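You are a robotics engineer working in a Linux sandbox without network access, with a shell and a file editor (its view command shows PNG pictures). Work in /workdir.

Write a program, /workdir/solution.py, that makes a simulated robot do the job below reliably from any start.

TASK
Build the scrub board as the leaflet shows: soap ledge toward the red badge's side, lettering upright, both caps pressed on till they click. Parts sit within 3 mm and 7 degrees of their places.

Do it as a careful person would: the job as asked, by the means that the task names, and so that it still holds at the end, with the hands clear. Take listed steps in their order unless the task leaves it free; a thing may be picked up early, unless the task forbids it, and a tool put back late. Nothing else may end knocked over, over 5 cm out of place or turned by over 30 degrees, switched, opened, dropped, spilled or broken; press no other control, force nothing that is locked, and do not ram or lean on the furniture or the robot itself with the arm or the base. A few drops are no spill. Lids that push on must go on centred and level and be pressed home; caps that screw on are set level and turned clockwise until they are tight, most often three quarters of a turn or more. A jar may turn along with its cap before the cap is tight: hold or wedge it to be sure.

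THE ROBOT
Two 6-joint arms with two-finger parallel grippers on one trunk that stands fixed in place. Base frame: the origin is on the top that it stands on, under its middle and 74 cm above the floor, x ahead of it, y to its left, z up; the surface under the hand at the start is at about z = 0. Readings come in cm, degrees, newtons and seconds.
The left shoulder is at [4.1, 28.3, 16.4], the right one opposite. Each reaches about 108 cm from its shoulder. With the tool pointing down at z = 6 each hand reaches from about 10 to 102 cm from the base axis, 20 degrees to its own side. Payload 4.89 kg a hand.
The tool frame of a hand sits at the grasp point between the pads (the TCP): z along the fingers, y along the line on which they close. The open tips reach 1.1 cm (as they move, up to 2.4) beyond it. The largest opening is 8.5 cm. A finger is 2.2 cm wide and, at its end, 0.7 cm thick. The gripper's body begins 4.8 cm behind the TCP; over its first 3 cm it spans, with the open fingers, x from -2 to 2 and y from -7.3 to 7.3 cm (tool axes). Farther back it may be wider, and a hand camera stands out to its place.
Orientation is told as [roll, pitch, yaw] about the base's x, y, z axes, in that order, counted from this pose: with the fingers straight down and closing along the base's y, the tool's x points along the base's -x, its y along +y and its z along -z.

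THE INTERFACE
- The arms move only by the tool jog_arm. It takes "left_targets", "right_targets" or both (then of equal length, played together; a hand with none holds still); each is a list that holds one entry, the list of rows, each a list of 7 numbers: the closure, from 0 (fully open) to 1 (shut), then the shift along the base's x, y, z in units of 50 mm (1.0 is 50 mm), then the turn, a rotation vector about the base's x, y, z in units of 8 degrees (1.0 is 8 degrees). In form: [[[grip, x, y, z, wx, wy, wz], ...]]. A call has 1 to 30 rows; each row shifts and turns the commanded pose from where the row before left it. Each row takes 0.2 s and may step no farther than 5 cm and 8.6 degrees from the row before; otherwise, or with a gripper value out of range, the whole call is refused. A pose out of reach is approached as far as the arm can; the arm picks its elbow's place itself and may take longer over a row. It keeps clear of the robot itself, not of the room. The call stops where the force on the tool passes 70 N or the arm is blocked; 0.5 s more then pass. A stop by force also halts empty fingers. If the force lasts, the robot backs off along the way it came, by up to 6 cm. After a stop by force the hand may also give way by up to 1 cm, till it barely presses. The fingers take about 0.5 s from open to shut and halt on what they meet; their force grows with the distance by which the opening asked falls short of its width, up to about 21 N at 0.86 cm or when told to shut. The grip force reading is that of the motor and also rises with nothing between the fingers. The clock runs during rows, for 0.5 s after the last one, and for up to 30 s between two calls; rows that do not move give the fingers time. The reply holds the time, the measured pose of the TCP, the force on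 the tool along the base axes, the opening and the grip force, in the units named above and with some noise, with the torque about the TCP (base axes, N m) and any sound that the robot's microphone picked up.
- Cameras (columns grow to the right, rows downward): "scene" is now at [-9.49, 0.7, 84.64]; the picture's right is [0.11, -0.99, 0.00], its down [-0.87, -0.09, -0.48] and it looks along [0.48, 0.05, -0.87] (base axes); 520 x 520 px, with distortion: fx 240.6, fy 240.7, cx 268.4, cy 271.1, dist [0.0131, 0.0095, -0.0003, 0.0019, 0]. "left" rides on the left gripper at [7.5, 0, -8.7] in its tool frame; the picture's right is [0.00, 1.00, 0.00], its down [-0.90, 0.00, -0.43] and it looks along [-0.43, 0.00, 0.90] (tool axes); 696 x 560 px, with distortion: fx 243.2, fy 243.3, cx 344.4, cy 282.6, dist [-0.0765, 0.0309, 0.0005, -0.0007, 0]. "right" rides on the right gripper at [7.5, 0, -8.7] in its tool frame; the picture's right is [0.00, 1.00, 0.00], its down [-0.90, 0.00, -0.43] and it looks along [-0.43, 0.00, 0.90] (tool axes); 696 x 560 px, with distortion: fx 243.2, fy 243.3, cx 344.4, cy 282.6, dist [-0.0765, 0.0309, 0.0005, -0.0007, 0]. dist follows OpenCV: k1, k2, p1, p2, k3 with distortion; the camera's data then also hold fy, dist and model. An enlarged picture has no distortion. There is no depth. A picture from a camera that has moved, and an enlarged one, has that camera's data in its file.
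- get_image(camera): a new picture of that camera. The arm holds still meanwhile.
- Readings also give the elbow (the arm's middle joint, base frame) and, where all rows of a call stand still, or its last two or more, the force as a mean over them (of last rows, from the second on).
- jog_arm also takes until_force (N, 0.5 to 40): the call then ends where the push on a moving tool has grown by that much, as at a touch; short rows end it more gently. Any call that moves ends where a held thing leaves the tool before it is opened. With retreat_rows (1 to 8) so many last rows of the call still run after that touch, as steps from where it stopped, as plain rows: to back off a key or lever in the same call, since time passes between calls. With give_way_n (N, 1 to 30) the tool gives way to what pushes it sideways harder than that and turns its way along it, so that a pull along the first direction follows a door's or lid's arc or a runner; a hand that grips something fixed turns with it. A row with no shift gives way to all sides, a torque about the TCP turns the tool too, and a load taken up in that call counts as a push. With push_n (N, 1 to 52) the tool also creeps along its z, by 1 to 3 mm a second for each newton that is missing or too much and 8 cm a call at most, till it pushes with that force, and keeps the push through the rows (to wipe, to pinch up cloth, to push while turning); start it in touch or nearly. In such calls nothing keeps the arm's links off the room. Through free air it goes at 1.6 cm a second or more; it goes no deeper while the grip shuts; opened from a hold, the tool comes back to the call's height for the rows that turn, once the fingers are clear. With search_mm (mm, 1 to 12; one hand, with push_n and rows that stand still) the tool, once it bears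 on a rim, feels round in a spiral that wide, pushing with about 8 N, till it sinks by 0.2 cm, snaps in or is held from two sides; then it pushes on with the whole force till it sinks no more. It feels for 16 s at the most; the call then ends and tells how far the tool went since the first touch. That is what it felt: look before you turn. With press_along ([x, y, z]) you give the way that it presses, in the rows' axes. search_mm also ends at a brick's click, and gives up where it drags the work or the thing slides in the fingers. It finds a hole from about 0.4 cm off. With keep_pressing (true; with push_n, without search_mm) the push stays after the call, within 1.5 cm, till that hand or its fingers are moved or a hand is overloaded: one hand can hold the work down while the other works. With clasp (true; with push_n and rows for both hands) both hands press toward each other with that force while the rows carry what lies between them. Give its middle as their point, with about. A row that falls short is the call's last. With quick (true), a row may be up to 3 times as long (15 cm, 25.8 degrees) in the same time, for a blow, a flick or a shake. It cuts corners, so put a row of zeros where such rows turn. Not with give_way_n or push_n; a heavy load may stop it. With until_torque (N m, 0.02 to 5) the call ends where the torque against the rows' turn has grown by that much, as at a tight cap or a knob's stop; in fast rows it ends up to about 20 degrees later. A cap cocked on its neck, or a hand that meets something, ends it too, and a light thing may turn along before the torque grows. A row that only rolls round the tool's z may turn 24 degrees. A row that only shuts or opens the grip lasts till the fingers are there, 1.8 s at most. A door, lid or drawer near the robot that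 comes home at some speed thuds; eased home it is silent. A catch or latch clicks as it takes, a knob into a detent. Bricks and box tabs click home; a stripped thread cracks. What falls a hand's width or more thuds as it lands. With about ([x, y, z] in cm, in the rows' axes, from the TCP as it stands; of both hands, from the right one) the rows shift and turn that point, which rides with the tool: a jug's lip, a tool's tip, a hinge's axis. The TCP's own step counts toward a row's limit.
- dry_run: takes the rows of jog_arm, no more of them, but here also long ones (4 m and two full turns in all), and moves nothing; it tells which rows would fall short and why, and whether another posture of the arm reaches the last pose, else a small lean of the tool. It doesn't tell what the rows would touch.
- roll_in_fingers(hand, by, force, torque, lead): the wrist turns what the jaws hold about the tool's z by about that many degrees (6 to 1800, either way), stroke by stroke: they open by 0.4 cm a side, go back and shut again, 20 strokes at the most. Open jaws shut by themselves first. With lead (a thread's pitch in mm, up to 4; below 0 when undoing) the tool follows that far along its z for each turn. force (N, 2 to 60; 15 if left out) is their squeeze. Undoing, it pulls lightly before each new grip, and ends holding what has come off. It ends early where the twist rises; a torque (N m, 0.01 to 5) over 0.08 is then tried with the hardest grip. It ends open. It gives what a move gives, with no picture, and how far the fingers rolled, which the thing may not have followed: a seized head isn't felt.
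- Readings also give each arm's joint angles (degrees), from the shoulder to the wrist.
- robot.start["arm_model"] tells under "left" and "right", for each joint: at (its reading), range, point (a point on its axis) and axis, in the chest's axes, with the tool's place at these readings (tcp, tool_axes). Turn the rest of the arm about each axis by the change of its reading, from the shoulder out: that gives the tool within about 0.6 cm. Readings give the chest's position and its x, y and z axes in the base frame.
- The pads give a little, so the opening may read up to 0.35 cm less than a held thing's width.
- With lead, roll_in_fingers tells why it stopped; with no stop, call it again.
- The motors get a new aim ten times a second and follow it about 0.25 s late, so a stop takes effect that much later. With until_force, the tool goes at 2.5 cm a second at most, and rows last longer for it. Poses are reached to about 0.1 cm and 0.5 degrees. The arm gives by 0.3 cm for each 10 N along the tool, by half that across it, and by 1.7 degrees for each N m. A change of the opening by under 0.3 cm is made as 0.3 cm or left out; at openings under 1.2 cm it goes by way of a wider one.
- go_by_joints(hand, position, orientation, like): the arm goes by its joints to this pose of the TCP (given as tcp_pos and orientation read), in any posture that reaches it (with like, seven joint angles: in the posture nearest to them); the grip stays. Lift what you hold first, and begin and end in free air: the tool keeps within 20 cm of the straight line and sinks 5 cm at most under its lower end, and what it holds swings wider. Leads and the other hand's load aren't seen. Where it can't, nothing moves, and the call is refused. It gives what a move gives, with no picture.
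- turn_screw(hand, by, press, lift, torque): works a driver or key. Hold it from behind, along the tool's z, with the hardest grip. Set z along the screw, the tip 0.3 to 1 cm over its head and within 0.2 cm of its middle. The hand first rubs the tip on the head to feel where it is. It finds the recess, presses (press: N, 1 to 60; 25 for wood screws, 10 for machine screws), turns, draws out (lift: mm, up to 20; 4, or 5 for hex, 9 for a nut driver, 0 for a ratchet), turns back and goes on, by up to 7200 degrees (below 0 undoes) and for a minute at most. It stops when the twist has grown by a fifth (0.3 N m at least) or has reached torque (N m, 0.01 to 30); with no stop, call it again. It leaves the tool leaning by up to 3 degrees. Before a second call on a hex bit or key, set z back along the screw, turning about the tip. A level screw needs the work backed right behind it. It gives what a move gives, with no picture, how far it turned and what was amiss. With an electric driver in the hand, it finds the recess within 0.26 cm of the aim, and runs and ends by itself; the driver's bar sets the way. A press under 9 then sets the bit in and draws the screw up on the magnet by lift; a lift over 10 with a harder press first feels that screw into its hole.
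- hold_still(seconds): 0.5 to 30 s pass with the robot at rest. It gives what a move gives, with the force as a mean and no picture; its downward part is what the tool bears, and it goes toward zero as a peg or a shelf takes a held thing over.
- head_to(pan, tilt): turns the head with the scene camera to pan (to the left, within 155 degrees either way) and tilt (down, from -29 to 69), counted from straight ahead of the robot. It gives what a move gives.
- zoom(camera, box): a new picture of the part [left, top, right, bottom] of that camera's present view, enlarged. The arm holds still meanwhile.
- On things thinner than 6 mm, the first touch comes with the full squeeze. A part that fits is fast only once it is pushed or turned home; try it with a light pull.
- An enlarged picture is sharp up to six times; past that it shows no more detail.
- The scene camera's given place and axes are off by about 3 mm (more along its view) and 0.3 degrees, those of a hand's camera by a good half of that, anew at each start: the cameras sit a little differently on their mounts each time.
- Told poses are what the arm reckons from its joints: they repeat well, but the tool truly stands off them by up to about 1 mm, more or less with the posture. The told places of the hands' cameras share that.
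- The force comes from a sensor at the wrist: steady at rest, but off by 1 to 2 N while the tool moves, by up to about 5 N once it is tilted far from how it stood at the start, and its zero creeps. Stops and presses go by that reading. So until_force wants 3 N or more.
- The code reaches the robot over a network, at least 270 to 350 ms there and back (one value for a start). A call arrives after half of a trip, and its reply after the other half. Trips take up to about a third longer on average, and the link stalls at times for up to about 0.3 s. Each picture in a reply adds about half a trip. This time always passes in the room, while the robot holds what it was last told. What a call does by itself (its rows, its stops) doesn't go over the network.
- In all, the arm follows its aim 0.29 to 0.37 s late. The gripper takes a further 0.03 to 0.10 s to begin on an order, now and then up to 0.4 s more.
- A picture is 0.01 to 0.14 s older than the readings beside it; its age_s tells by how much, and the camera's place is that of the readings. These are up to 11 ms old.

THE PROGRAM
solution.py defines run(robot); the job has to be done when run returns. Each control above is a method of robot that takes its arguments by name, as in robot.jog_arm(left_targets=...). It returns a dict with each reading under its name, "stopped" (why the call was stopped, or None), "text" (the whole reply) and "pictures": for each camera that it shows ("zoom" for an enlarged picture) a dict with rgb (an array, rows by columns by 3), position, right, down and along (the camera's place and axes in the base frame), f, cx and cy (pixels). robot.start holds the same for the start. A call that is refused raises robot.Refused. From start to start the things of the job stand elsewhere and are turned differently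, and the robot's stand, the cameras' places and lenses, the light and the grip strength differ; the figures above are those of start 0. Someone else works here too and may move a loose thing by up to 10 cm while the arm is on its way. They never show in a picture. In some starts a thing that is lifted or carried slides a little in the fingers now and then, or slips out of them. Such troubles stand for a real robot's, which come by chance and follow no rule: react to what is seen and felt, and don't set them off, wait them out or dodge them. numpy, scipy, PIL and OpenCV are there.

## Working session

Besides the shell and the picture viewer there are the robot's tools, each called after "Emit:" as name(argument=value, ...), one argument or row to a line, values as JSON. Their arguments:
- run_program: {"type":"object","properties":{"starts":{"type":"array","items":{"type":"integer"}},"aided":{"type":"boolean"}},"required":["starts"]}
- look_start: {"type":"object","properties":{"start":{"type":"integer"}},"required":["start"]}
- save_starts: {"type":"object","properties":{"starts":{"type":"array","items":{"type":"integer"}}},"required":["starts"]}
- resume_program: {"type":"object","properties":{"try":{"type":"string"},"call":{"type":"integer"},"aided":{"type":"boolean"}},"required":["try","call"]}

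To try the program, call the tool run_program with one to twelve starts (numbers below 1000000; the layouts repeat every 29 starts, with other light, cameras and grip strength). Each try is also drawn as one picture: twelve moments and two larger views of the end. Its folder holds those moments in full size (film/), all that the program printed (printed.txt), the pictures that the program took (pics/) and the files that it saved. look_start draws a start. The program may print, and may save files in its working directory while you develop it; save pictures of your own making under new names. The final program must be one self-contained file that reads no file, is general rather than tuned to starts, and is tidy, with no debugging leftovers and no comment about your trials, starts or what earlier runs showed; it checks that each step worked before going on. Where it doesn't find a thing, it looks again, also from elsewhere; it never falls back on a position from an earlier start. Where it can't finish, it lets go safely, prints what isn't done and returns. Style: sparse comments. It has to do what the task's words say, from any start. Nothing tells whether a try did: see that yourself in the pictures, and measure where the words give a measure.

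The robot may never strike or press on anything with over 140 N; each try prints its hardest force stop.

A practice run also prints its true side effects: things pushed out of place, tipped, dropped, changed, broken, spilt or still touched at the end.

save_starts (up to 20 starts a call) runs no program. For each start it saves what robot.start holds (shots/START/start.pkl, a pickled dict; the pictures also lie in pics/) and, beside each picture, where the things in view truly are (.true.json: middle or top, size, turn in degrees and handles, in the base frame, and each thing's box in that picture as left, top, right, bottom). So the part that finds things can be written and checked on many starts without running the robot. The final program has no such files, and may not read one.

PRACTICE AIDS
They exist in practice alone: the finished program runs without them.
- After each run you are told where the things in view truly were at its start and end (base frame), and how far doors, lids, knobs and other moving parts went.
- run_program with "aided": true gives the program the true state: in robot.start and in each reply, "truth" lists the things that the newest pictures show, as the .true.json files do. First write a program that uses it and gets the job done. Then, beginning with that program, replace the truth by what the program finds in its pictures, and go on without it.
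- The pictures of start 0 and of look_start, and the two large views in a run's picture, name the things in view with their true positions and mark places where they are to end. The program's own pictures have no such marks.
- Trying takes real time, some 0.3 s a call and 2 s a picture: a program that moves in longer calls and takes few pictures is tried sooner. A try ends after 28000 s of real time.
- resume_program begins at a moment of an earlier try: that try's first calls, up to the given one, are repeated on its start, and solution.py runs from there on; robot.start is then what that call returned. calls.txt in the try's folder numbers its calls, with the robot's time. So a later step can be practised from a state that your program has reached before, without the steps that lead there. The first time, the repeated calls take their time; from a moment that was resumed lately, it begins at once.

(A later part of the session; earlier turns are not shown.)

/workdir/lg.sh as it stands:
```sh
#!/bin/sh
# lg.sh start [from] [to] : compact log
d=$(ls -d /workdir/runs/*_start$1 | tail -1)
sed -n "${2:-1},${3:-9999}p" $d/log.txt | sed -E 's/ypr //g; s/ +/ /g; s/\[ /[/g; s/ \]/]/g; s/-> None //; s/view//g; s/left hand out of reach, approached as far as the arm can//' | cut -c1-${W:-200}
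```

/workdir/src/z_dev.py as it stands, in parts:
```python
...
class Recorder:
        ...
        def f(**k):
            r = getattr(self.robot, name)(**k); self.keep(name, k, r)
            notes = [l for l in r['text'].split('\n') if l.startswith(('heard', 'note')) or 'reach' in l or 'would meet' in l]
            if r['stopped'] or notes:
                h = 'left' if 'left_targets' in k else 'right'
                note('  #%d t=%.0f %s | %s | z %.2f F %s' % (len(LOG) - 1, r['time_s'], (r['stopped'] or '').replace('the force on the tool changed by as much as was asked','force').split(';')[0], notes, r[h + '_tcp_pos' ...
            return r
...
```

Emit:
run_program(
  starts=[449,457,493,494,495,496,499,502,506,510,513,521],
)

```text
start 449: the program ran to its end; ended at 975 s after 396 calls; force stops 0; side effects: none; picture: runs/023_start449/film.png
truly, at the start (base frame, cm): scrub board frame middle [50.9, 15.7, 13.6], turned -176.0 degrees; zinc slat middle [16.6, 28.9, 1.0], turned -65.0 degrees; zinc slat middle [32.9, -9.1, 1.9], turned -89.0 degrees; zinc slat middle [37.8, 42.7, 1.9], turned 92.0 degrees; zinc slat middle [27.3, -9.2, 1.9], turned -89.0 degrees; wooden slat middle [31.9, 37.1, 1.9], turned -110.0 degrees; wooden slat middle [38.5, -9.0, 1.9], turned -89.0 degrees; wooden slat middle [43.3, 39.1, 1.9], turned -102.0 degrees; soap ledge middle [46.4, -8.9, 1.9], turned -89.0 degrees; head panel middle [48.5, 35.6, 3.1], turned -89.0 degrees; crown rail middle [16.1, 8.9, 0.7], turned 64.0 degrees; dowel cap middle [34.8, 15.2, 2.0], turned -176.0 degrees; dowel cap middle [43.5, 27.6, 2.0], turned 101.0 degrees; scrubber parts board middle [37.8, 13.2, 0.9], turned -89.0 degrees; scrub board leaflet middle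 [63.2, -17.2, 13.3], turned -91.0 degrees
truly, at the end (base frame, cm): scrub board frame middle [50.9, 15.7, 13.6], turned -176.0 degrees; zinc slat middle [50.9, 15.7, 11.1], turned 4.0 degrees; zinc slat middle [50.6, 15.8, 7.1], turned -176.0 degrees; zinc slat middle [50.7, 15.7, 9.1], turned -176.0 degrees; zinc slat middle [50.5, 15.7, 5.1], turned -176.0 degrees; wooden slat middle [50.9, 15.8, 13.1], turned -176.0 degrees; wooden slat middle [51.0, 15.8, 15.1], turned -176.0 degrees; wooden slat middle [51.2, 15.8, 17.0], turned 4.0 degrees; soap ledge middle [51.2, 16.9, 19.0], turned -176.0 degrees; head panel middle [51.4, 15.7, 21.6], turned -176.0 degrees; crown rail middle [51.6, 15.8, 24.8], turned -176.0 degrees; dowel cap middle [60.7, 16.4, 26.1], turned -173.0 degrees; dowel cap middle [42.5, 15.1, 27.0], turned 74.0 degrees; folded orange t-shirt middle [35.1, 74.0, 3.1], turned -89.0 degrees; scrub board leaflet middle [63.2, -17.2, 13.3], turned -91.0 degrees
The scrub board is built.
cpu 145 MB 336

start 457: the program ran to its end; ended at 900 s after 373 calls; force stops 0; side effects: none; picture: runs/023_start457/film.png
truly, at the start (base frame, cm): scrub board frame middle [32.1, 8.0, 14.0], turned -90.0 degrees; zinc slat middle [10.3, 22.3, 1.0], turned 150.0 degrees; zinc slat middle [26.9, -14.2, 1.9], turned -90.0 degrees; zinc slat middle [32.1, 30.2, 1.9], turned -90.0 degrees; zinc slat middle [21.3, -14.2, 1.9], turned -90.0 degrees; wooden slat middle [26.7, 30.2, 1.9], turned -90.0 degrees; wooden slat middle [32.5, -14.2, 1.9], turned -90.0 degrees; wooden slat middle [38.1, 27.9, 1.9], turned -104.0 degrees; soap ledge middle [40.4, -14.2, 1.9], turned -90.0 degrees; head panel middle [43.1, 30.2, 3.1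], turned -90.0 degrees; crown rail middle [21.1, 8.0, 1.6], turned -90.0 degrees; dowel cap middle [43.3, 14.6, 2.0], turned -92.0 degrees; dowel cap middle [43.9, -3.2, 2.0], turned 42.0 degrees; scrub board leaflet middle [57.2, -18.9, 13.3], turned -89.0 degrees; scrubber parts board middle [32.1, 8.0, 0.9], turned -90.0 degrees
truly, at the end (base frame, cm): scrub board frame middle [32.1, 8.0, 14.0], turned -90.0 degrees; zinc slat middle [32.1, 7.9, 11.5], turned 90.0 degrees; zinc slat middle [32.1, 8.0, 7.5], turned -90.0 degrees; zinc slat middle [32.1, 7.9, 9.5], turned 90.0 degrees; zinc slat middle [32.1, 8.0, 5.5], turned -90.0 degrees; wooden slat middle [32.1, 8.0, 15.5], turned -90.0 degrees; wooden slat middle [32.1, 7.9, 13.5], turned -90.0 degrees; wooden slat middle [32.1, 7.9, 17.5], turned 90.0 degrees; soap ledge middle [31.0, 7.9, 19.4], turned -90.0 degrees; head panel middle [32.1, 8.0, 22.1], turned 90.0 degrees; crown rail middle [32.1, 8.0, 25.2], turned 90.0 degrees; dowel cap middle [32.1, -1.2, 27.0], turned -108.0 degrees; dowel cap middle [32.1, 17.1, 27.0], turned 74.0 degrees; folded orange t-shirt middle [30.1, 69.0, 3.1], turned -89.0 degrees; scrub board leaflet middle [57.2, -18.9, 13.3], turned -89.0 degrees; folded orange t-shirt middle [31.1, 69.4, 1.0], turned -91.0 degrees
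The scrub board is built.
cpu 120 MB 341

start 493: the program ran to its end; ended at 1132 s after 473 calls; force stops 0; side effects: none; picture: runs/023_start493/film.png
truly, at the start (base frame, cm): scrub board frame middle [37.1, 3.0, 14.0], turned -90.0 degrees; zinc slat middle [17.3, 17.4, 1.0], turned -92.0 degrees; zinc slat middle [31.9, -19.2, 1.9], turned -90.0 degrees; zinc slat middle [37.1, 25.2, 1.9], turned -90.0 degrees; zinc slat middle [26.3, -19.2, 1.9], turned -90.0 degrees; wooden slat middle [31.0, 30.8, 1.9], turned 63.0 degrees; wooden slat middle [37.5, -19.2, 1.9], turned -90.0 degrees; wooden slat middle [42.5, 25.2, 1.9], turned -90.0 degrees; soap ledge middle [45.4, -19.2, 1.9], turned -90.0 degrees; head panel middle [48.1, 25.2, 3.1], turned -90.0 degrees; crown rail middle [19.4, -1.3, 1.3], turned -44.0 degrees; dowel cap middle [45.9, 2.4, 2.0], turned -104.0 degrees; dowel cap middle [52.0, 4.7, 1.4], turned 43.0 degrees; scrubber parts board middle [37.1, 3.0, 0.9], turned -90.0 degrees
truly, at the end (base frame, cm): scrub board frame middle [37.1, 3.0, 14.0], turned -90.0 degrees; zinc slat middle [37.1, 3.1, 11.5], turned -90.0 degrees; zinc slat middle [37.0, 3.1, 9.5], turned -90.0 degrees; zinc slat middle [37.1, 3.1, 7.5], turned -90.0 degrees; zinc slat middle [37.1, 3.1, 5.5], turned -90.0 degrees; wooden slat middle [37.0, 3.0, 13.5], turned -90.0 degrees; wooden slat middle [37.1, 3.1, 15.5], turned -90.0 degrees; wooden slat middle [37.1, 3.1, 17.5], turned -90.0 degrees; soap ledge middle [36.0, 3.1, 19.4], turned -90.0 degrees; head panel middle [37.1, 2.9, 22.1], turned -90.0 degrees; crown rail middle [37.1, 3.0, 25.2], turned -90.0 degrees; dowel cap middle [37.1, -6.1, 27.0], turned -106.0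 degrees; dowel cap middle [37.1, 12.2, 27.0], turned 7.0 degrees; folded orange t-shirt middle [35.1, 64.0, 3.1], turned -89.0 degrees; scrub board leaflet middle [63.3, -32.9, 13.3], turned -92.0 degrees; folded orange t-shirt middle [36.1, 64.4, 1.0], turned -91.0 degrees
Step 1: the zinc slipped out.
Step 9: the panel is not seen well in the hand.
The scrub board is built.
cpu 139 MB 552

start 494: the program ran to its end; ended at 1071 s after 448 calls; force stops 0; side effects: none; picture: runs/023_start494/film.png
truly, at the start (base frame, cm): scrub board frame middle [37.1, 13.0, 14.0], turned -90.0 degrees; zinc slat middle [24.7, 41.7, 1.9], turned -74.0 degrees; zinc slat middle [31.9, -9.2, 1.9], turned -90.0 degrees; zinc slat middle [37.1, 35.2, 1.9], turned -90.0 degrees; zinc slat middle [26.3, -9.2, 1.9], turned -90.0 degrees; wooden slat middle [33.1, 44.5, 1.9], turned -92.0 degrees; wooden slat middle [37.5, -9.2, 1.9], turned -90.0 degrees; wooden slat middle [42.5, 35.2, 1.9], turned -90.0 degrees; soap ledge middle [45.4, -9.2, 1.9], turned -90.0 degrees; head panel middle [54.5, 31.2, 1.1], turned 108.0 degrees; crown rail middle [26.1, 13.0, 1.6], turned -90.0 degrees; dowel cap middle [48.8, 9.8, 2.0], turned 24.0 degrees; dowel cap middle [48.9, 14.7, 2.0], turned 56.0 degrees; scrub board leaflet middle [62.5, -12.7, 13.3], turned -91.0 degrees; scrubber parts board middle [37.1, 13.0, 0.9], turned -90.0 degrees
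truly, at the end (base frame, cm): scrub board frame middle [37.1, 13.0, 14.0], turned -90.0 degrees; zinc slat middle [37.1, 13.0, 11.5], turned 90.0 degrees; zinc slat middle [37.1, 13.0, 7.5], turned -90.0 degrees; zinc slat middle [37.1, 12.9, 9.5], turned -90.0 degrees; zinc slat middle [37.1, 13.1, 5.5], turned -90.0 degrees; wooden slat middle [37.1, 13.0, 13.5], turned 90.0 degrees; wooden slat middle [37.1, 13.0, 17.5], turned -90.0 degrees; wooden slat middle [37.1, 12.9, 15.5], turned 90.0 degrees; soap ledge middle [36.0, 13.0, 19.4], turned -90.0 degrees; head panel middle [37.1, 13.0, 22.1], turned -90.0 degrees; crown rail middle [37.1, 13.0, 25.2], turned -90.0 degrees; dowel cap middle [37.1, 3.8, 27.0], turned 38.0 degrees; dowel cap middle [37.1, 22.1, 27.0], turned 71.0 degrees; folded orange t-shirt middle [35.1, 74.0, 3.1], turned -89.0 degrees; folded orange t-shirt middle [36.1, 74.4, 1.0], turned -91.0 degrees
Step 5: the wood is no longer where it was.
The scrub board is built.
cpu 150 MB 504

start 495: the program ran to its end; ended at 1089 s after 466 calls; force stops 0; side effects: none; picture: runs/023_start495/film.png
truly, at the start (base frame, cm): scrub board frame middle [37.1, 8.0, 14.0], turned -90.0 degrees; zinc slat middle [19.4, 23.6, 1.0], turned 85.0 degrees; zinc slat middle [31.9, -14.2, 1.9], turned -90.0 degrees; zinc slat middle [37.1, 30.2, 1.9], turned -90.0 degrees; zinc slat middle [26.3, -14.2, 1.9], turned -90.0 degrees; wooden slat middle [30.1, 38.9, 1.9], turned -63.0 degrees; wooden slat middle [37.5, -14.2, 1.9], turned -90.0 degrees; wooden slat middle [50.5, 10.2, 1.9], turned 129.0 degrees; soap ledge middle [45.4, -14.2, 1.9], turned -90.0 degrees; head panel middle [46.6, 34.8, 3.1], turned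 -32.0 degrees; crown rail middle [26.1, 8.0, 1.6], turned -90.0 degrees; dowel cap middle [31.5, 11.0, 2.0], turned -90.0 degrees; dowel cap middle [31.5, 5.0, 2.0], turned -90.0 degrees; scrubber parts board middle [37.1, 8.0, 0.9], turned -90.0 degrees; folded orange t-shirt middle [35.1, 69.0, 3.1], turned -89.0 degrees; scrub board leaflet middle [64.1, -21.6, 13.3], turned -91.0 degrees
truly, at the end (base frame, cm): scrub board frame middle [37.1, 8.0, 14.0], turned -90.0 degrees; zinc slat middle [37.2, 8.0, 7.5], turned 90.0 degrees; zinc slat middle [37.0, 8.0, 9.5], turned -90.0 degrees; zinc slat middle [37.1, 7.9, 5.5], turned -90.0 degrees; zinc slat middle [37.1, 8.0, 11.5], turned -90.0 degrees; wooden slat middle [37.1, 8.0, 17.5], turned -90.0 degrees; wooden slat middle [37.1, 8.0, 15.5], turned -90.0 degrees; wooden slat middle [37.1, 8.0, 13.5], turned 90.0 degrees; soap ledge middle [36.0, 8.1, 19.4], turned -90.0 degrees; head panel middle [37.1, 8.0, 22.1], turned -90.0 degrees; crown rail middle [37.1, 8.0, 25.2], turned -90.0 degrees; dowel cap middle [37.1, -1.2, 27.0], turned -91.0 degrees; dowel cap middle [37.1, 17.1, 27.0], turned -91.0 degrees; folded orange t-shirt middle [35.1, 69.0, 3.1], turned -89.0 degrees; scrub board leaflet middle [64.1, -21.6, 13.3], turned -91.0 degrees; black peg middle [60.7, 64.0, 0.8], turned -82.0 degrees
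Step 1: the zinc is no longer where it was.
Step 10: the frame is no longer where it was.
The scrub board is built.
cpu 174 MB 502

start 496: the program ran to its end; ended at 1710 s after 766 calls; force stops 0; side effects: none; picture: runs/023_start496/film.png
truly, at the start (base frame, cm): scrub board frame middle [37.4, 3.3, 14.0], turned -90.0 degrees; zinc slat middle [13.4, 28.5, 1.0], turned 8.0 degrees; zinc slat middle [32.1, -18.9, 1.9], turned -90.0 degrees; zinc slat middle [37.6, 25.5, 1.9], turned -90.0 degrees; zinc slat middle [26.5, -18.9, 1.9], turned -90.0 degrees; wooden slat middle [32.2, 25.5, 1.9], turned -90.0 degrees; wooden slat middle [37.7, -18.9, 1.9], turned -90.0 degrees; wooden slat middle [43.0, 25.4, 1.9], turned -90.0 degrees; soap ledge middle [45.6, -19.0, 1.9], turned -90.0 degrees; head panel middle [45.8, 29.4, 3.1], turned 90.0 degrees; crown rail middle [15.7, -6.9, 0.7], turned -101.0 degrees; dowel cap middle [54.7, 8.6, 1.1], turned 73.0 degrees; dowel cap middle [50.5, 13.0, 2.0], turned -66.0 degrees; scrub board leaflet middle [64.0, -28.8, 13.3], turned -93.0 degrees; filter board middle [60.0, -2.0, 68.5], turned -90.0 degrees; scrubber parts board middle [37.4, 3.3, 0.9], turned -90.0 degrees
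truly, at the end (base frame, cm): scrub board frame middle [37.4, 3.3, 14.0], turned -90.0 degrees; zinc slat middle [37.4, 3.3, 11.5], turned -90.0 degrees; zinc slat middle [37.4, 3.2, 5.5], turned -90.0 degrees; zinc slat middle [37.4, 3.2, 9.5], turned -91.0 degrees; zinc slat middle [37.5, 3.3, 7.5], turned -90.0 degrees; wooden slat middle [37.4, 3.3, 13.5], turned -90.0 degrees; soap ledge middle [36.3, 3.3, 19.4], turned -90.0 degrees; head panel middle [37.4, 3.2, 22.1], turned -90.0 degrees; crown rail middle [37.5, 3.2, 25.2], turned -90.0 degrees; dowel cap middle [37.4, -5.9, 27.0], turned 32.0 degrees; dowel cap middle [68.2, 21.5, 1.1], turned 117.0 degrees; folded orange t-shirt middle [35.1, 64.0, 3.1], turned -89.0 degrees; folded orange t-shirt middle [36.1, 64.4, 1.0], turned -91.0 degrees; scrub board leaflet middle [64.0, -28.8, 13.3], turned -93.0 degrees; black peg middle [60.7, 59.0, 0.8], turned -82.0 degrees; teal peg middle [60.7, 65.5, 0.8], turned -96.0 degrees
Step 1: the zinc slipped out.
Step 5: the wood slipped out.
Step 5: the grip on the wood failed.
Step 12: the cap slipped out.
Step 12: no place from which to see the cap.
Step 12: no place from which to see the cap.
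Step 12: no place from which to see the cap.
Step 12: no place from which to see the cap.
Step 12: no place from which to see the cap.
Step 12: no place from which to see the cap.
Not done: cap
cpu 255 MB 502

start 499: the program ran to its end; ended at 965 s after 428 calls; force stops 0; side effects: none; picture: runs/023_start499/film.png
truly, at the start (base frame, cm): scrub board frame middle [32.1, 3.0, 14.0], turned -90.0 degrees; zinc slat middle [12.4, 18.6, 1.5], turned -173.0 degrees; zinc slat middle [26.9, -19.2, 1.9], turned -90.0 degrees; zinc slat middle [32.1, 25.2, 1.9], turned -90.0 degrees; zinc slat middle [21.3, -19.2, 1.9], turned -90.0 degrees; wooden slat middle [24.6, 31.1, 1.9], turned 98.0 degrees; wooden slat middle [32.5, -19.2, 1.9], turned -90.0 degrees; wooden slat middle [47.2, 28.1, 1.0], turned -92.0 degrees; soap ledge middle [40.4, -19.2, 1.9], turned -90.0 degrees; head panel middle [43.1, 25.2, 3.1], turned -90.0 degrees; crown rail middle [11.1, -3.9, 0.7], turned -102.0 degrees; dowel cap middle [43.0, 9.7, 2.0], turned -102.0 degrees; dowel cap middle [35.8, 28.3, 2.0], turned -28.0 degrees; scrub board leaflet middle [58.4, -30.4, 13.3], turned -87.0 degrees; black peg middle [55.7, 59.0, 0.8], turned -82.0 degrees; filter board middle [55.0, -2.0, 68.5], turned -90.0 degrees
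truly, at the end (base frame, cm): scrub board frame middle [32.1, 3.0, 14.0], turned -90.0 degrees; zinc slat middle [32.0, 2.9, 11.5], turned 90.0 degrees; zinc slat middle [32.1, 3.1, 7.5], turned -90.0 degrees; zinc slat middle [32.1, 3.0, 9.5], turned -90.0 degrees; zinc slat middle [32.1, 3.0, 5.5], turned -90.0 degrees; wooden slat middle [32.1, 3.0, 15.5], turned 90.0 degrees; wooden slat middle [32.1, 3.0, 13.5], turned -90.0 degrees; wooden slat middle [32.1, 3.1, 17.5], turned 90.0 degrees; soap ledge middle [31.0, 2.9, 19.4], turned -90.0 degrees; head panel middle [32.1, 2.9, 22.1], turned -90.0 degrees; crown rail middle [32.1, 2.9, 25.2], turned 90.0 degrees; dowel cap middle [32.1, -6.2, 27.0], turned -131.0 degrees; dowel cap middle [32.1, 12.1, 27.1], turned -57.0 degrees; scrub board leaflet middle [58.4, -30.4, 13.3], turned -87.0 degrees; folded orange t-shirt middle [30.1, 64.0, 3.1], turned -89.0 degrees; folded orange t-shirt middle [31.1, 64.4, 1.0], turned -91.0 degrees
Step 5: the wood is not seen well in the hand.
The scrub board is built.
cpu 120 MB 505

start 502: the program ran to its end; ended at 1129 s after 461 calls; force stops 0; side effects: none; picture: runs/023_start502/film.png
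truly, at the start (base frame, cm): scrub board frame middle [35.2, 5.9, 14.0], turned -86.0 degrees; zinc slat middle [17.7, 27.1, 1.6], turned -117.0 degrees; zinc slat middle [31.5, -16.6, 1.9], turned -86.0 degrees; zinc slat middle [33.8, 28.1, 1.9], turned -86.0 degrees; zinc slat middle [25.9, -16.9, 1.9], turned -86.0 degrees; wooden slat middle [28.4, 27.7, 1.9], turned -86.0 degrees; wooden slat middle [37.1, -16.2, 1.9], turned -86.0 degrees; wooden slat middle [39.2, 28.4, 1.9], turned -86.0 degrees; soap ledge middle [45.0, -15.7, 1.9], turned -86.0 degrees; head panel middle [44.8, 28.8, 3.1], turned -86.0 degrees; crown rail middle [17.5, 1.5, 1.3], turned -124.0 degrees; dowel cap middle [45.4, 8.7, 2.0], turned -11.0 degrees; dowel cap middle [51.7, -6.0, 1.1], turned 76.0 degrees; scrubber parts board middle [35.2, 5.9, 0.9], turned -86.0 degrees; black peg middle [60.7, 59.0, 0.8], turned -82.0 degrees; filter board middle [60.0, -2.0, 68.5], turned -90.0 degrees
truly, at the end (base frame, cm): scrub board frame middle [35.2, 5.9, 14.0], turned -86.0 degrees; zinc slat middle [35.2, 5.9, 11.5], turned -86.0 degrees; zinc slat middle [35.3, 5.9, 5.5], turned -86.0 degrees; zinc slat middle [35.3, 5.9, 9.5], turned -86.0 degrees; zinc slat middle [35.3, 5.9, 7.5], turned -86.0 degrees; wooden slat middle [35.2, 5.9, 15.5], turned -86.0 degrees; wooden slat middle [35.2, 5.9, 13.5], turned -86.0 degrees; soap ledge middle [34.1, 5.9, 19.4], turned -86.0 degrees; head panel middle [35.2, 5.9, 22.1], turned -86.0 degrees; crown rail middle [35.2, 5.9, 25.2], turned 94.0 degrees; dowel cap middle [35.9, -3.2, 27.1], turned -37.0 degrees; dowel cap middle [34.6, 15.1, 27.0], turned -100.0 degrees; folded orange t-shirt middle [35.1, 64.0, 3.1], turned -89.0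 degrees; folded orange t-shirt middle [36.1, 64.4, 1.0], turned -91.0 degrees; scrub board leaflet middle [64.4, -24.4, 13.3], turned -89.0 degrees; black peg middle [60.7, 59.0, 0.8], turned -82.0 degrees
Step 10: the frame is no longer where it was.
The scrub board is built.
cpu 177 MB 472

start 506: the program ran to its end; ended at 1406 s after 552 calls; force stops 0; side effects: none; picture: runs/023_start506/film.png
truly, at the start (base frame, cm): scrub board frame middle [37.1, 8.0, 14.0], turned -90.0 degrees; zinc slat middle [19.9, 24.4, 1.6], turned 3.0 degrees; zinc slat middle [31.9, -14.2, 1.9], turned -90.0 degrees; zinc slat middle [37.1, 30.2, 1.9], turned -90.0 degrees; zinc slat middle [26.3, -14.2, 1.9], turned -90.0 degrees; wooden slat middle [31.7, 30.2, 1.9], turned -90.0 degrees; wooden slat middle [37.5, -14.2, 1.9], turned -90.0 degrees; wooden slat middle [44.2, 31.3, 1.9], turned -92.0 degrees; soap ledge middle [45.4, -14.2, 1.9], turned -90.0 degrees; head panel middle [55.0, 10.1, 1.0], turned 108.0 degrees; crown rail middle [17.2, 5.1, 0.7], turned -105.0 degrees; dowel cap middle [31.5, 11.0, 2.0], turned -90.0 degrees; dowel cap middle [51.7, -5.6, 1.1], turned -85.0 degrees; scrub board leaflet middle [63.6, -23.0, 13.3], turned -90.0 degrees; filter board middle [60.0, 3.0, 68.5], turned -90.0 degrees; clogged cartridge middle [60.1, -17.1, 72.8], turned -69.0 degrees
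truly, at the end (base frame, cm): scrub board frame middle [37.1, 8.0, 14.0], turned -90.0 degrees; zinc slat middle [37.1, 8.1, 11.5], turned -90.0 degrees; zinc slat middle [37.1, 8.1, 9.5], turned -90.0 degrees; zinc slat middle [37.1, 8.0, 7.5], turned 90.0 degrees; zinc slat middle [37.1, 8.0, 5.5], turned -90.0 degrees; wooden slat middle [37.1, 8.0, 17.5], turned 90.0 degrees; wooden slat middle [37.1, 7.9, 15.5], turned -90.0 degrees; wooden slat middle [37.1, 7.9, 13.5], turned 90.0 degrees; soap ledge middle [35.9, 8.1, 19.4], turned -90.0 degrees; head panel middle [37.1, 8.0, 22.1], turned -90.0 degrees; crown rail middle [37.1, 7.9, 25.2], turned -90.0 degrees; dowel cap middle [37.1, 17.1, 27.0], turned -128.0 degrees; dowel cap middle [37.1, -1.2, 27.0], turned 93.0 degrees; folded orange t-shirt middle [35.1, 69.0, 3.1], turned -89.0 degrees; folded orange t-shirt middle [36.1, 69.4, 1.0], turned -91.0 degrees; scrub board leaflet middle [63.6, -23.0, 13.3], turned -90.0 degrees
Step 9: the panel slipped out.
Step 10: the rail slipped out.
The scrub board is built.
cpu 196 MB 542

start 510: the program ran to its end; ended at 1478 s after 617 calls; force stops 0; side effects: none; picture: runs/023_start510/film.png
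truly, at the start (base frame, cm): scrub board frame middle [37.1, 3.0, 14.0], turned -90.0 degrees; zinc slat middle [25.3, 32.5, 1.9], turned 89.0 degrees; zinc slat middle [31.9, -19.2, 1.9], turned -90.0 degrees; zinc slat middle [37.2, 31.0, 1.9], turned 104.0 degrees; zinc slat middle [26.3, -19.2, 1.9], turned -90.0 degrees; wooden slat middle [31.2, 30.7, 1.9], turned -79.0 degrees; wooden slat middle [37.5, -19.2, 1.9], turned -90.0 degrees; wooden slat middle [42.5, 25.2, 1.9], turned -90.0 degrees; soap ledge middle [45.4, -19.2, 1.9], turned -90.0 degrees; head panel middle [48.1, 25.2, 3.1], turned -90.0 degrees; crown rail middle [24.6, 2.2, 1.6], turned -89.0 degrees; dowel cap middle [48.9, 1.6, 2.0], turned 49.0 degrees; dowel cap middle [31.5, 0.0, 2.0], turned -90.0 degrees; scrubber parts board middle [37.1, 3.0, 0.9], turned -90.0 degrees
truly, at the end (base frame, cm): scrub board frame middle [37.1, 3.0, 14.0], turned -90.0 degrees; zinc slat middle [37.1, 3.1, 11.5], turned 90.0 degrees; zinc slat middle [37.1, 3.1, 5.5], turned -90.0 degrees; zinc slat middle [37.2, 3.0, 7.5], turned 90.0 degrees; zinc slat middle [37.1, 3.1, 9.5], turned -90.0 degrees; wooden slat middle [37.1, 3.0, 13.5], turned -90.0 degrees; wooden slat middle [37.1, 3.0, 15.5], turned -90.0 degrees; wooden slat middle [37.1, 2.9, 17.5], turned -90.0 degrees; soap ledge middle [36.0, 2.9, 19.4], turned -90.0 degrees; head panel middle [37.1, 2.9, 22.1], turned 90.0 degrees; crown rail middle [37.1, 3.1, 25.2], turned -90.0 degrees; dowel cap middle [37.1, -6.2, 27.0], turned 46.0 degrees; dowel cap middle [37.1, 12.1, 27.0], turned -90.0 degrees; folded orange t-shirt middle [35.1, 64.0, 3.1], turned -89.0 degrees; folded orange t-shirt middle [36.1, 64.4, 1.0], turned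 -91.0 degrees; scrub board leaflet middle [63.0, -26.6, 13.3], turned -88.0 degrees
Step 2: the grip on the zinc failed.
Step 9: the frame is no longer where it was.
Step 9: the panel slipped out.
The scrub board is built.
cpu 226 MB 543

start 513: the program ran to its end; ended at 1884 s after 806 calls; force stops 0; side effects: none; picture: runs/023_start513/film.png
truly, at the start (base frame, cm): scrub board frame middle [25.5, 2.3, 14.0], turned -88.0 degrees; zinc slat middle [9.5, 26.5, 1.7], turned 39.0 degrees; zinc slat middle [21.0, -20.0, 1.9], turned -88.0 degrees; zinc slat middle [24.7, 34.0, 1.9], turned 93.0 degrees; zinc slat middle [15.4, -20.2, 1.9], turned -88.0 degrees; wooden slat middle [19.4, 24.3, 1.9], turned -88.0 degrees; wooden slat middle [26.6, -19.9, 1.9], turned -88.0 degrees; wooden slat middle [30.2, 24.7, 1.9], turned -88.0 degrees; soap ledge middle [34.5, -19.6, 1.9], turned -88.0 degrees; head panel middle [42.6, 17.9, 0.6], turned -99.0 degrees; crown rail middle [14.5, 2.0, 1.6], turned -88.0 degrees; dowel cap middle [42.6, -14.8, 1.2], turned -148.0 degrees; dowel cap middle [36.5, 3.3, 2.0], turned -90.0 degrees; scrub board leaflet middle [53.8, -28.4, 13.3], turned -88.0 degrees; filter board middle [50.0, -2.0, 68.5], turned -90.0 degrees; black peg middle [50.7, 59.0, 0.8], turned -82.0 degrees
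truly, at the end (base frame, cm): scrub board frame middle [25.5, 2.3, 14.0], turned -88.0 degrees; zinc slat middle [25.5, 2.3, 11.5], turned 92.0 degrees; zinc slat middle [25.5, 2.4, 5.5], turned -88.0 degrees; zinc slat middle [25.5, 2.4, 9.5], turned 92.0 degrees; zinc slat middle [25.6, 2.4, 7.5], turned -88.0 degrees; wooden slat middle [25.5, 2.3, 17.5], turned -88.0 degrees; wooden slat middle [25.5, 2.4, 13.5], turned -88.0 degrees; wooden slat middle [25.5, 2.3, 15.5], turned -88.0 degrees; soap ledge middle [24.3, 2.4, 19.4], turned -88.0 degrees; head panel middle [25.5, 2.4, 22.1], turned 92.0 degrees; crown rail middle [25.5, 2.3, 25.2], turned 91.0 degrees; dowel cap middle [25.8, -6.8, 27.0], turned -138.0 degrees; dowel cap middle [59.1, 9.5, 1.2], turned -159.0 degrees; scrub board leaflet middle [53.8, -28.4, 13.3], turned -88.0 degrees; black peg middle [50.7, 59.0, 0.8], turned -82.0 degrees; folded orange t-shirt middle [25.1, 64.0, 3.1], turned -89.0 degrees
Step 6: the wood is not seen well in the hand.
Step 12: the cap slipped out.
Step 12: no place from which to see the cap.
Step 12: no place from which to see the cap.
Step 12: no place from which to see the cap.
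Step 12: no place from which to see the cap.
Step 12: no place from which to see the cap.
Step 12: no place from which to see the cap.
Step 12: no place from which to see the cap.
Step 12: no place from which to see the cap.
Not done: cap
cpu 224 MB 513

start 521: the program ran to its end; ended at 935 s after 382 calls; force stops 0; side effects: none; picture: runs/023_start521/film.png
truly, at the start (base frame, cm): scrub board frame middle [37.1, 3.0, 14.0], turned -90.0 degrees; zinc slat middle [25.8, 30.4, 1.9], turned 66.0 degrees; zinc slat middle [31.9, -19.2, 1.9], turned -90.0 degrees; zinc slat middle [37.1, 25.2, 1.9], turned -90.0 degrees; zinc slat middle [26.3, -19.2, 1.9], turned -90.0 degrees; wooden slat middle [31.7, 25.2, 1.9], turned -90.0 degrees; wooden slat middle [37.5, -19.2, 1.9], turned -90.0 degrees; wooden slat middle [42.7, 27.5, 1.9], turned -96.0 degrees; soap ledge middle [45.4, -19.2, 1.9], turned -90.0 degrees; head panel middle [48.1, 25.2, 3.1], turned -90.0 degrees; crown rail middle [18.2, -4.9, 0.7], turned -83.0 degrees; dowel cap middle [27.3, 3.8, 2.0], turned -92.0 degrees; dowel cap middle [47.9, 3.5, 2.0], turned 3.0 degrees; scrubber parts board middle [37.1, 3.0, 0.9], turned -90.0 degrees; scrub board leaflet middle [64.0, -27.7, 13.3], turned -90.0 degrees
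truly, at the end (base frame, cm): scrub board frame middle [37.1, 3.0, 14.0], turned -90.0 degrees; zinc slat middle [37.1, 3.0, 11.5], turned 90.0 degrees; zinc slat middle [37.1, 2.9, 7.5], turned -90.0 degrees; zinc slat middle [37.1, 3.1, 5.5], turned -90.0 degrees; zinc slat middle [37.1, 2.9, 9.5], turned -90.0 degrees; wooden slat middle [37.1, 3.0, 13.5], turned -90.0 degrees; wooden slat middle [37.1, 3.0, 15.5], turned -90.0 degrees; wooden slat middle [37.1, 3.0, 17.5], turned 90.0 degrees; soap ledge middle [36.0, 3.0, 19.4], turned -90.0 degrees; head panel middle [37.1, 2.9, 22.1], turned -90.0 degrees; crown rail middle [37.1, 2.9, 25.2], turned -90.0 degrees; dowel cap middle [37.1, 12.1, 27.0], turned -78.0 degrees; dowel cap middle [37.1, -6.2, 27.0], turned 2.0 degrees; folded orange t-shirt middle [35.1, 64.0, 3.1], turned -89.0 degrees; folded orange t-shirt middle [36.1, 64.4, 1.0], turned -91.0 degrees; scrub board leaflet middle [64.0, -27.7, 13.3], turned -90.0 degrees
The scrub board is built.
cpu 140 MB 335
```

```bash
cd /workdir; for s in 496 513; do echo == $s; grep -n "slipped out" runs/023_start$s/log.txt | tail -1; n=$(grep -n "cap slipped out" runs/023_start$s/log.txt | tail -1 | cut -d: -f1); W=190 ./lg.sh $s $((n-16)) $((n+12)); done
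```

```text
== 496
199:Step 12: the cap slipped out.
 #515 t=1220 stopped in row 9 (left hand): force | [] | z 3.59 F [-1.0, 0.4, 1.7]
 #525 inspect [cap 0.00 (35.09 25.00 1.95|-0.6 -0.1 0.1)] -> [cap 0.80 (35.08 25.02 2.05|-0.0 -0.2 0.1), [196, 197, 198]] 
 #530 take [left, cap 0.80 (35.08 25.02 2.05|-0.0 -0.2 0.1), G[(-0.00 0.00 1.95|180.0 0.0 180.0) w2.2 c0.0], 4.20, [196, 197, 198]] open 2.18 last 0.81
 #532 hold [200] cap 0.63 (0.00 0.06 2.03|180.0 -0.3 -179.6) F 0.00 (37.46 3.26 0.85|-90.4 -0.0 0.1)
 #534 hold [201] cap 0.60 (0.06 0.03 1.93|180.0 0.1 179.9) F 0.68 (37.32 3.27 0.89|-90.6 -0.0 -0.2)
 #535 lookout [left, (37.38 -5.94 31.06|149.5 -0.3 180.0), [9.17, 0, 26.00]] -> (26.49 -27.03 33.50|180.0 0.0 180.0) 
 #538 hold [202, 203] cap 0.56 (0.03 0.06 2.04|179.8 1.8 179.3) F 0.71 (37.32 3.27 0.90|-90.5 -0.0 -0.2)
 #538 t=1264 stopped in row 12 (left hand): force | [] | z 29.16 F [0.7, 0.2, 2.0]
 #539 lower [left, (9.17 0.00 26.00|60.0 0.0 0.0), 0.00, 1.95] -> True 
 #544 seated? cap 204 frame 0.65 (37.39 3.26 0.90|-90.0 -0.0 -0.2) -> True
 #547 t=1281 stopped in row 9 (left hand): force | [] | z 30.50 F [0.3, 0.3, 2.1]
 #548 t=1283 | ['heard: snap'] | z 30.36 F [-0.7, 2.4, 16.7]
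 #550 press_cap [[9.17, 0, 26.00], [left]] -> True 
 #556 inspect [cap 0.96 (50.75 13.00 1.50|0.0 0.0 0.0)] -> [cap 0.78 (50.50 12.93 1.98|0.0 -0.4 -0.1), [205, 206, 207]] 
 #561 take [left, cap 0.78 (50.50 12.93 1.98|0.0 -0.4 -0.1), G[(0.49 -0.13 1.88|165.0 -15.0 180.0) w2.2 c1.5], 4.20, [205, 206, 207]] open 2.21 last 0.73
 #561 t=1311 stopped in row 7 (left hand): the held thing left the tool | [] | z 19.07 F [0.3, 0.6, 0.4]
Step 12: the cap slipped out.
 #596 survey [] 
 board 0.76 (37.33 3.21 -0.00|-90.5 -0.0 0.0)
 frame 0.74 (37.38 3.22 1.00|-90.4 -0.1 -0.1)
 leaflet 0.86 (54.30 -28.41 0.52|-92.8 -0.2 -30.1)
 cap 0.98 (68.50 21.75 1.50|0.0 0.0 0.0)
Step 12: no place from which to see the cap.
 #630 survey [] 
 board 0.76 (37.33 3.21 -0.00|-90.5 -0.0 0.0)
 frame 0.75 (37.36 3.22 1.01|-90.4 -0.1 -0.1)
 leaflet 0.89 (54.31 -28.41 0.48|-92.8 -0.3 -30.1)
 cap 0.98 (68.50 21.75 1.50|0.0 0.0 0.0)
Step 12: no place from which to see the cap.
== 513
183:Step 12: the cap slipped out.
 #495 inspect [cap 0.00 (32.04 -23.05 1.95|92.0 5.7 -0.1)] -> [cap 0.77 (31.98 -23.14 2.02|-0.0 0.3 -0.1), [174, 175, 176]] 
 #500 take [right, cap 0.77 (31.98 -23.14 2.02|-0.0 0.3 -0.1), G[(-0.00 -0.00 1.95|-165.0 0.0 -180.0) w2.2 c0.0], 4.20, [174, 175, 176]] open 2.17 last 0.81
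 #502 hold [178] cap 0.60 (-0.01 0.02 2.04|-180.0 -1.1 -179.6) F 0.00 (25.52 2.30 0.85|-88.4 -0.2 0.2)
 #504 hold [179] cap 0.72 (-0.03 0.00 2.06|-180.0 -0.2 -179.4) F 0.70 (25.54 2.29 0.91|-88.6 -0.2 0.3)
 #505 lookout [right, (25.54 -6.79 31.28|-148.6 0.5 -179.0), [9.17, 0, 26.00]] -> (15.85 13.89 33.50|45.0 0.0 180.0) 
 #508 hold [180, 181] cap 0.72 (0.05 -0.01 1.98|-180.0 0.6 -178.9) F 0.74 (25.43 2.31 0.93|-88.1 -0.2 -0.1)
 #508 t=1273 stopped in row 13 (right hand): force | [] | z 29.15 F [-0.5, 0.9, 1.2]
 #509 lower [right, (9.17 0.00 26.00|120.0 0.0 0.0), 0.00, 1.95] -> True 
 #514 seated? cap 182 frame 0.65 (25.39 2.39 0.93|-88.4 -0.1 -0.2) -> True
 #517 t=1292 stopped in row 9 (right hand): force | [] | z 30.52 F [-0.5, 0.3, 1.2]
 #518 t=1295 | ['heard: snap'] | z 30.39 F [-2.4, -1.8, 17.6]
 #520 press_cap [[9.17, 0, 26.00], [right]] -> True 
 #527 inspect [cap 0.98 (36.50 3.50 1.50|0.0 0.0 0.0)] -> [cap 0.76 (36.48 3.38 2.12|-0.0 -0.1 0.2), [183, 184, 185]] 
 #532 take [left, cap 0.76 (36.48 3.38 2.12|-0.0 -0.1 0.2), G[(0.44 -0.25 1.88|150.0 -15.0 180.0) w2.2 c1.5], 4.20, [183, 184, 185]] open 2.17 last 0.74
 #534 hold [187] cap 0.73 (-0.02 -0.02 1.95|180.0 14.8 179.3) F 0.00 (25.43 2.31 0.93|-88.1 -0.2 -0.1)
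 #534 t=1330 stopped in row 5 (left hand): the held thing left the tool | ['heard: thud'] | z 33.47 F [0.2, 0.3, 1.0]
Step 12: the cap slipped out.
 #568 survey [] 
 board 0.83 (25.40 2.35 0.01|-88.2 -0.0 0.0)
 frame 0.76 (25.41 2.32 0.98|-88.1 -0.0 -0.1)
 leaflet 0.84 (44.08 -28.68 0.58|-88.0 -0.0 -30.3)
 cap 0.99 (59.25 9.75 1.50|0.0 0.0 0.0)
Step 12: no place from which to see the cap.
 #602 survey [] 
 board 0.83 (25.40 2.35 0.01|-88.2 -0.0 0.0)
 frame 0.75 (25.43 2.32 1.00|-88.1 -0.0 -0.0)
 leaflet 0.85 (44.10 -28.69 0.58|-88.0 0.0 -30.2)
 cap 0.99 (59.25 9.75 1.50|0.0 0.0 0.0)
Step 12: no place from which to see the cap.
```

```bash
cd /workdir; cat src/a_base.py
```

```text
"""Builds the scrub board: 4 zinc slats, 3 wooden slats, soap ledge, head panel, crown rail, 2 caps.

Lengths are in cm and angles in degrees. A pose is a 4 x 4 matrix in the base frame.
"""
import collections
import contextlib
import copy
import functools
import itertools
import math

import cv2
import numpy as np
from scipy.spatial.transform import Rotation

X, Y, Z = np.eye(3)


# ---------------------------------------------------------------- geometry

def unit(v):
    return np.asarray(v, float) / (np.linalg.norm(v) + 1e-12)


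def pose(place=(0, 0, 0), axes=None):
    T = np.eye(4)
    T[:3, 3] = place
    if axes is not None:
        T[:3, :3] = axes
    return T


def shift(x=0.0, y=0.0, z=0.0):
    return pose((x, y, z))


def turn(axis, angle):
    return pose(axes=Rotation.from_rotvec(np.asarray(axis, float) * angle, degrees=True).as_matrix())


def inv(T):
    return pose(-T[:3, :3].T @ T[:3, 3], T[:3, :3].T)


def apply(T, points):
    return np.asarray(points, float) @ T[:3, :3].T + T[:3, 3]


def rotvec(A, B):
    """The turn about the base axes that leads from pose A to pose B."""
    return Rotation.from_matrix(B[:3, :3] @ A[:3, :3].T).as_rotvec(degrees=True)


def angle(u, v):
    return math.degrees(math.acos(np.clip(unit(u) @ unit(v), -1, 1)))


def distance(A, B):
    return float(np.linalg.norm(A[:3, 3] - B[:3, 3]))


def at_height(T, z):
    return pose((T[0, 3], T[1, 3], z), T[:3, :3])


def flat(x, y, z, yaw):
    return shift(x, y, z) @ turn(Z, yaw)


def heading(T):
    return math.degrees(math.atan2(T[1, 0], T[0, 0]))


def axes_from(z, x):
    z = unit(z)
    x = unit(x - z * (x @ z))
    return np.column_stack([x, np.cross(z, x), z])


def box(x0, x1, y0, y1, z0, z1):
    return np.array([sorted((x0, x1)), sorted((y0, y1)), sorted((z0, z1))], float).T


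def box_distance(points, boxes):
    """Signed distance of each point from the nearest box."""
    q = np.abs(points[:, None] - boxes.mean(1)) - (boxes[:, 1] - boxes[:, 0]) / 2
    return (np.linalg.norm(np.maximum(q, 0), axis=-1) + np.minimum(q.max(-1), 0)).min(1)


def box_surface(b, step):
    grids = [np.linspace(lo, hi, max(2, math.ceil((hi - lo) / step) + 1)) for lo, hi in b.T]
    points = np.stack(np.meshgrid(*grids, indexing='ij'), -1).reshape(-1, 3)
    return points[box_distance(points, b[None]) > -1e-6]


def hidden_by(points, eye, boxes, grow):
    """Which points the boxes hide from the eye."""
    d = (eye - points + 1e-9)[:, None]
    t0, t1 = (boxes[:, 0] - grow - points[:, None]) / d, (boxes[:, 1] + grow - points[:, None]) / d
    near, far = np.minimum(t0, t1).max(-1), np.maximum(t0, t1).min(-1)
    return ((near < far) & (far > 0) & (near < 1)).any(1)


def grid(xs, ys, zs):
    return np.stack(np.meshgrid(xs, ys, zs, indexing='ij'), -1).reshape(-1, 3).astype(float)


def between(A, B, share):
    return pose(A[:3, 3] + (B - A)[:3, 3] * share, turn(rotvec(A, B), share)[:3, :3] @ A[:3, :3])


def straight(A, B, step=4.0, swing=8.0):
    n = max(1, math.ceil(distance(A, B) / step), math.ceil(np.linalg.norm(rotvec(A, B)) / swing))
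    return [between(A, B, k / n) for k in range(1, n + 1)]


# ---------------------------------------------------------------- the arms

DOWN = turn(Y, 180)
TRAVEL_Z = 33.5
FULL_OPENING = 8.5
WRIST_BACK = 24.2
UPPER_ARM, MOVING, WRIST = slice(0, 18), slice(8, None), slice(34, None)


def upright_tool(x, y, z, yaw=0.0):
    return flat(x, y, z, yaw) @ DOWN


def camera_pose(picture):
    return pose(picture['position'], np.column_stack([picture[k] for k in ('right', 'down', 'along')]))


def tip_reach(opening):
    return 2.5 - 1.4 * (max(opening - 2.0, 0) / 6.5) ** 2


def hand_boxes(opening):
    """Boxes that enclose the hand, in its tool frame: fingers first, then body, camera and side box."""
    g, tip = opening / 2, tip_reach(opening)
    boxes = []
    for s in (-1, 1):
        boxes += [box(-1.1, 1.1, s * g, s * (g + 0.7), tip - 3.8, tip),
                  box(-0.9, 0.9, s * (g + 0.6), s * (g + 1.3), tip - 4.4, tip - 0.6),
                  box(-1.95, 1.95, s * g, s * (g + 3.2), -5.0, tip - 4.0),
                  box(-1.5, 1.5, s * (g + 2), s * min(g + 4.8, 7.4), -9.5, tip - 6.0),
                  box(-1.5, 1.5, s * 3, s * 7.1, -9.5, -5.6)]
    return np.array(boxes + [box(-2, 2, -4.3, 4.3, -8, -4.7), box(-3.8, 3.8, -3.8, 3.8, -15, -7.8),
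                             box(-5.3, -3, -1.65, 1.65, -12, -8.15), box(3.5, 9.8, -1.3, 1.3, -11.9, -8.1)])


class Arm:
    """One arm with its elbow up: where its links lie for a tool pose, and routes between poses."""

    def __init__(self, name, start):
        self.name = name
        self.side = 1 if name == 'left' else -1
        self.base = np.add(start['arm_model'][name]['point'][0], start['chest position'])
        self.home = upright_tool(self.base[0] + 32, self.base[1] + 3 * self.side, TRAVEL_Z)
        self.held = self.source = None
        self.closure, self.width, self.spheres = 0.0, 0.0, self.links(self.home)
        self.read(start)
        self.aim = self.tool
        self.picture = start['pictures'][name]
        self.mount = inv(self.tool) @ camera_pose(self.picture)
        self.camera_fix, self.grey = np.zeros(6), None

    def read(self, reply):
        axes = Rotation.from_euler('xyz', reply[self.name + '_orientation'], degrees=True).as_matrix()
        self.tool = pose(reply[self.name + '_tcp_pos'], axes @ DOWN[:3, :3])
        self.opening = reply[self.name + '_grip_width']
        links = self.links(self.tool)
        if links is not None:
            self.spheres = links

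    def load(self):
        return self.held.at(self.tool @ self.held.T)

    def wrist(self, place, z):
        """The wrist's middle, the normal of the arm's plane and the axis of the second wrist joint."""
        middle = place - WRIST_BACK * z
        v = middle[:2] - self.base[:2]
        radius = np.linalg.norm(v)
        if radius < 15:
            return None
        a = math.atan2(v[1], v[0]) + self.side * math.asin(13.4 / radius)
        normal = np.array([-math.sin(a), math.cos(a), 0])
        axis = np.cross(z, normal)
        return (middle, normal, unit(axis)) if np.linalg.norm(axis) > 0.4 else None

    def twist(self, T):
        wrist = self.wrist(T[:3, 3], T[:3, 2])
        return None if wrist is None else math.degrees(math.atan2(wrist[2] @ -T[:3, 1], wrist[2] @ -T[:3, 0]))

    def links(self, T):
        """Spheres (x, y, z, radius) along the links from the shoulder out, or None out of reach."""
        wrist = self.wrist(T[:3, 3], T[:3, 2])
        if wrist is None or abs(self.twist(T)) > 171:
            return None
        middle, normal, axis = wrist
        ahead, inward = np.cross(normal, Z), -self.side * normal
        second = middle - 10 * axis
        first = second - 12.7 * inward
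        r, h = (first - self.base) @ ahead, first[2] - self.base[2]
        span = math.hypot(r, h)
        if not 12.5 < span < 79.5:
            return None
        a = math.atan2(h, r) + math.acos((span ** 2 + 42.5 ** 2 - 39.2 ** 2) / (85 * span))
        if a > math.radians(170):
            return None
        elbow = self.base + 42.5 * (math.cos(a) * ahead + math.sin(a) * Z)
        chain = [(self.base - 16 * Z, self.base + 2 * Z, 7.0, 4), (self.base, self.base + 15 * inward, 6.2, 4),
                 (self.base + 13.8 * inward, elbow + 13.8 * inward, 5.6, 10), (elbow + 15 * inward, elbow, 6.2, 4),
                 (elbow, first, 4.6, 12), (first - 2 * inward, second, 4.4, 6), (second, middle, 4.4, 4),
                 (middle - 2 * T[:3, 2], middle + 8 * T[:3, 2], 4.2, 5)]
        return np.vstack([np.column_stack([np.linspace(p, q, n), np.full(n, size)]) for p, q, size, n in chain])

    def route(self, A, B):
        """Poses from A to B round the arm's base, with the last joint kept off its limit."""
        twists = self.twist(A), self.twist(B)
        if None in twists:
            return None
        ends = [T[:3, 3] - self.base for T in (A, B)]
        polar = [np.array([math.hypot(*v[:2]), math.atan2(v[1], v[0]), v[2]]) for v in ends]
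        lean = Rotation.align_vectors([B[:3, 2]], [A[:3, 2]])[0].as_rotvec(degrees=True)
        for n in (1, 2, 3, 4, 6, 8, 11, 14, 18, 23, 30, 38, 48, 60):
            path = [A]
            for s in np.arange(1, n + 1) / n:
                r, a, h = polar[0] + s * (polar[1] - polar[0])
                place = self.base + (r * math.cos(a), r * math.sin(a), h)
                z = turn(lean, s)[:3, :3] @ A[:3, 2]
                wrist = self.wrist(place, z)
                if wrist is None:
                    return None
                path.append(pose(place, axes_from(z, -wrist[2])) @ turn(Z, -twists[0] - s * (twists[1] - twists[0])))
                if distance(*path[-2:]) > 4.2 or np.linalg.norm(rotvec(*path[-2:])) > 8.2:
                    break
            else:
                return path[1:]
        return None
```

```bash
cd /workdir; cat tmp/v1.py; ls runs/023_start513/pics | tail -5; ls runs/023_start513/film | head -20; python3 - <<'EOF'
import cv2,glob,numpy as np
fs=sorted(glob.glob('/workdir/runs/023_start513/pics/*.png'),key=lambda f:int(f.split('/')[-1].split('_')[0]))
fs2=sorted(glob.glob('/workdir/runs/023_start496/pics/*.png'),key=lambda f:int(f.split('/')[-1].split('_')[0]))
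ims=[cv2.imread(f) for f in (fs[-16],fs[-15],fs[-8],fs2[-16],fs2[-15],fs2[-12])]
cv2.imwrite('/workdir/tmp/a.png',np.vstack([np.hstack(ims[:3]),np.hstack(ims[3:])]))
EOF
```

```text
import sys
exec(open('/workdir/dev/r.py').read())
want=list(map(int,sys.argv[2:]))
d=rundir(sys.argv[1])
files=[f for f in glob.glob(d+'/pics/*.png') if not os.path.basename(f).startswith('000')]
files.sort(key=lambda f:int(os.path.basename(f).split('_')[0]))
ims=[cv2.imread(files[i]) for i in want]
W=3 if len(ims)>4 else 2
S=(580,466) if W==3 else (696,560)
ims=[cv2.resize(i,S) for i in ims]
while len(ims)%W: ims.append(ims[0]*0)
im=np.vstack([np.hstack(ims[i:i+W]) for i in range(0,len(ims),W)])
cv2.imwrite('/workdir/tmp/a.png',im)
860_right.png
862_right.json
862_right.png
864_right.json
864_right.png
00_0s.png
01_37s.png
02_119s.png
03_200s.png
04_302s.png
05_429s.png
06_665s.png
07_918s.png
08_1132s.png
09_1322s.png
10_1635s.png
11_1884s.png
```

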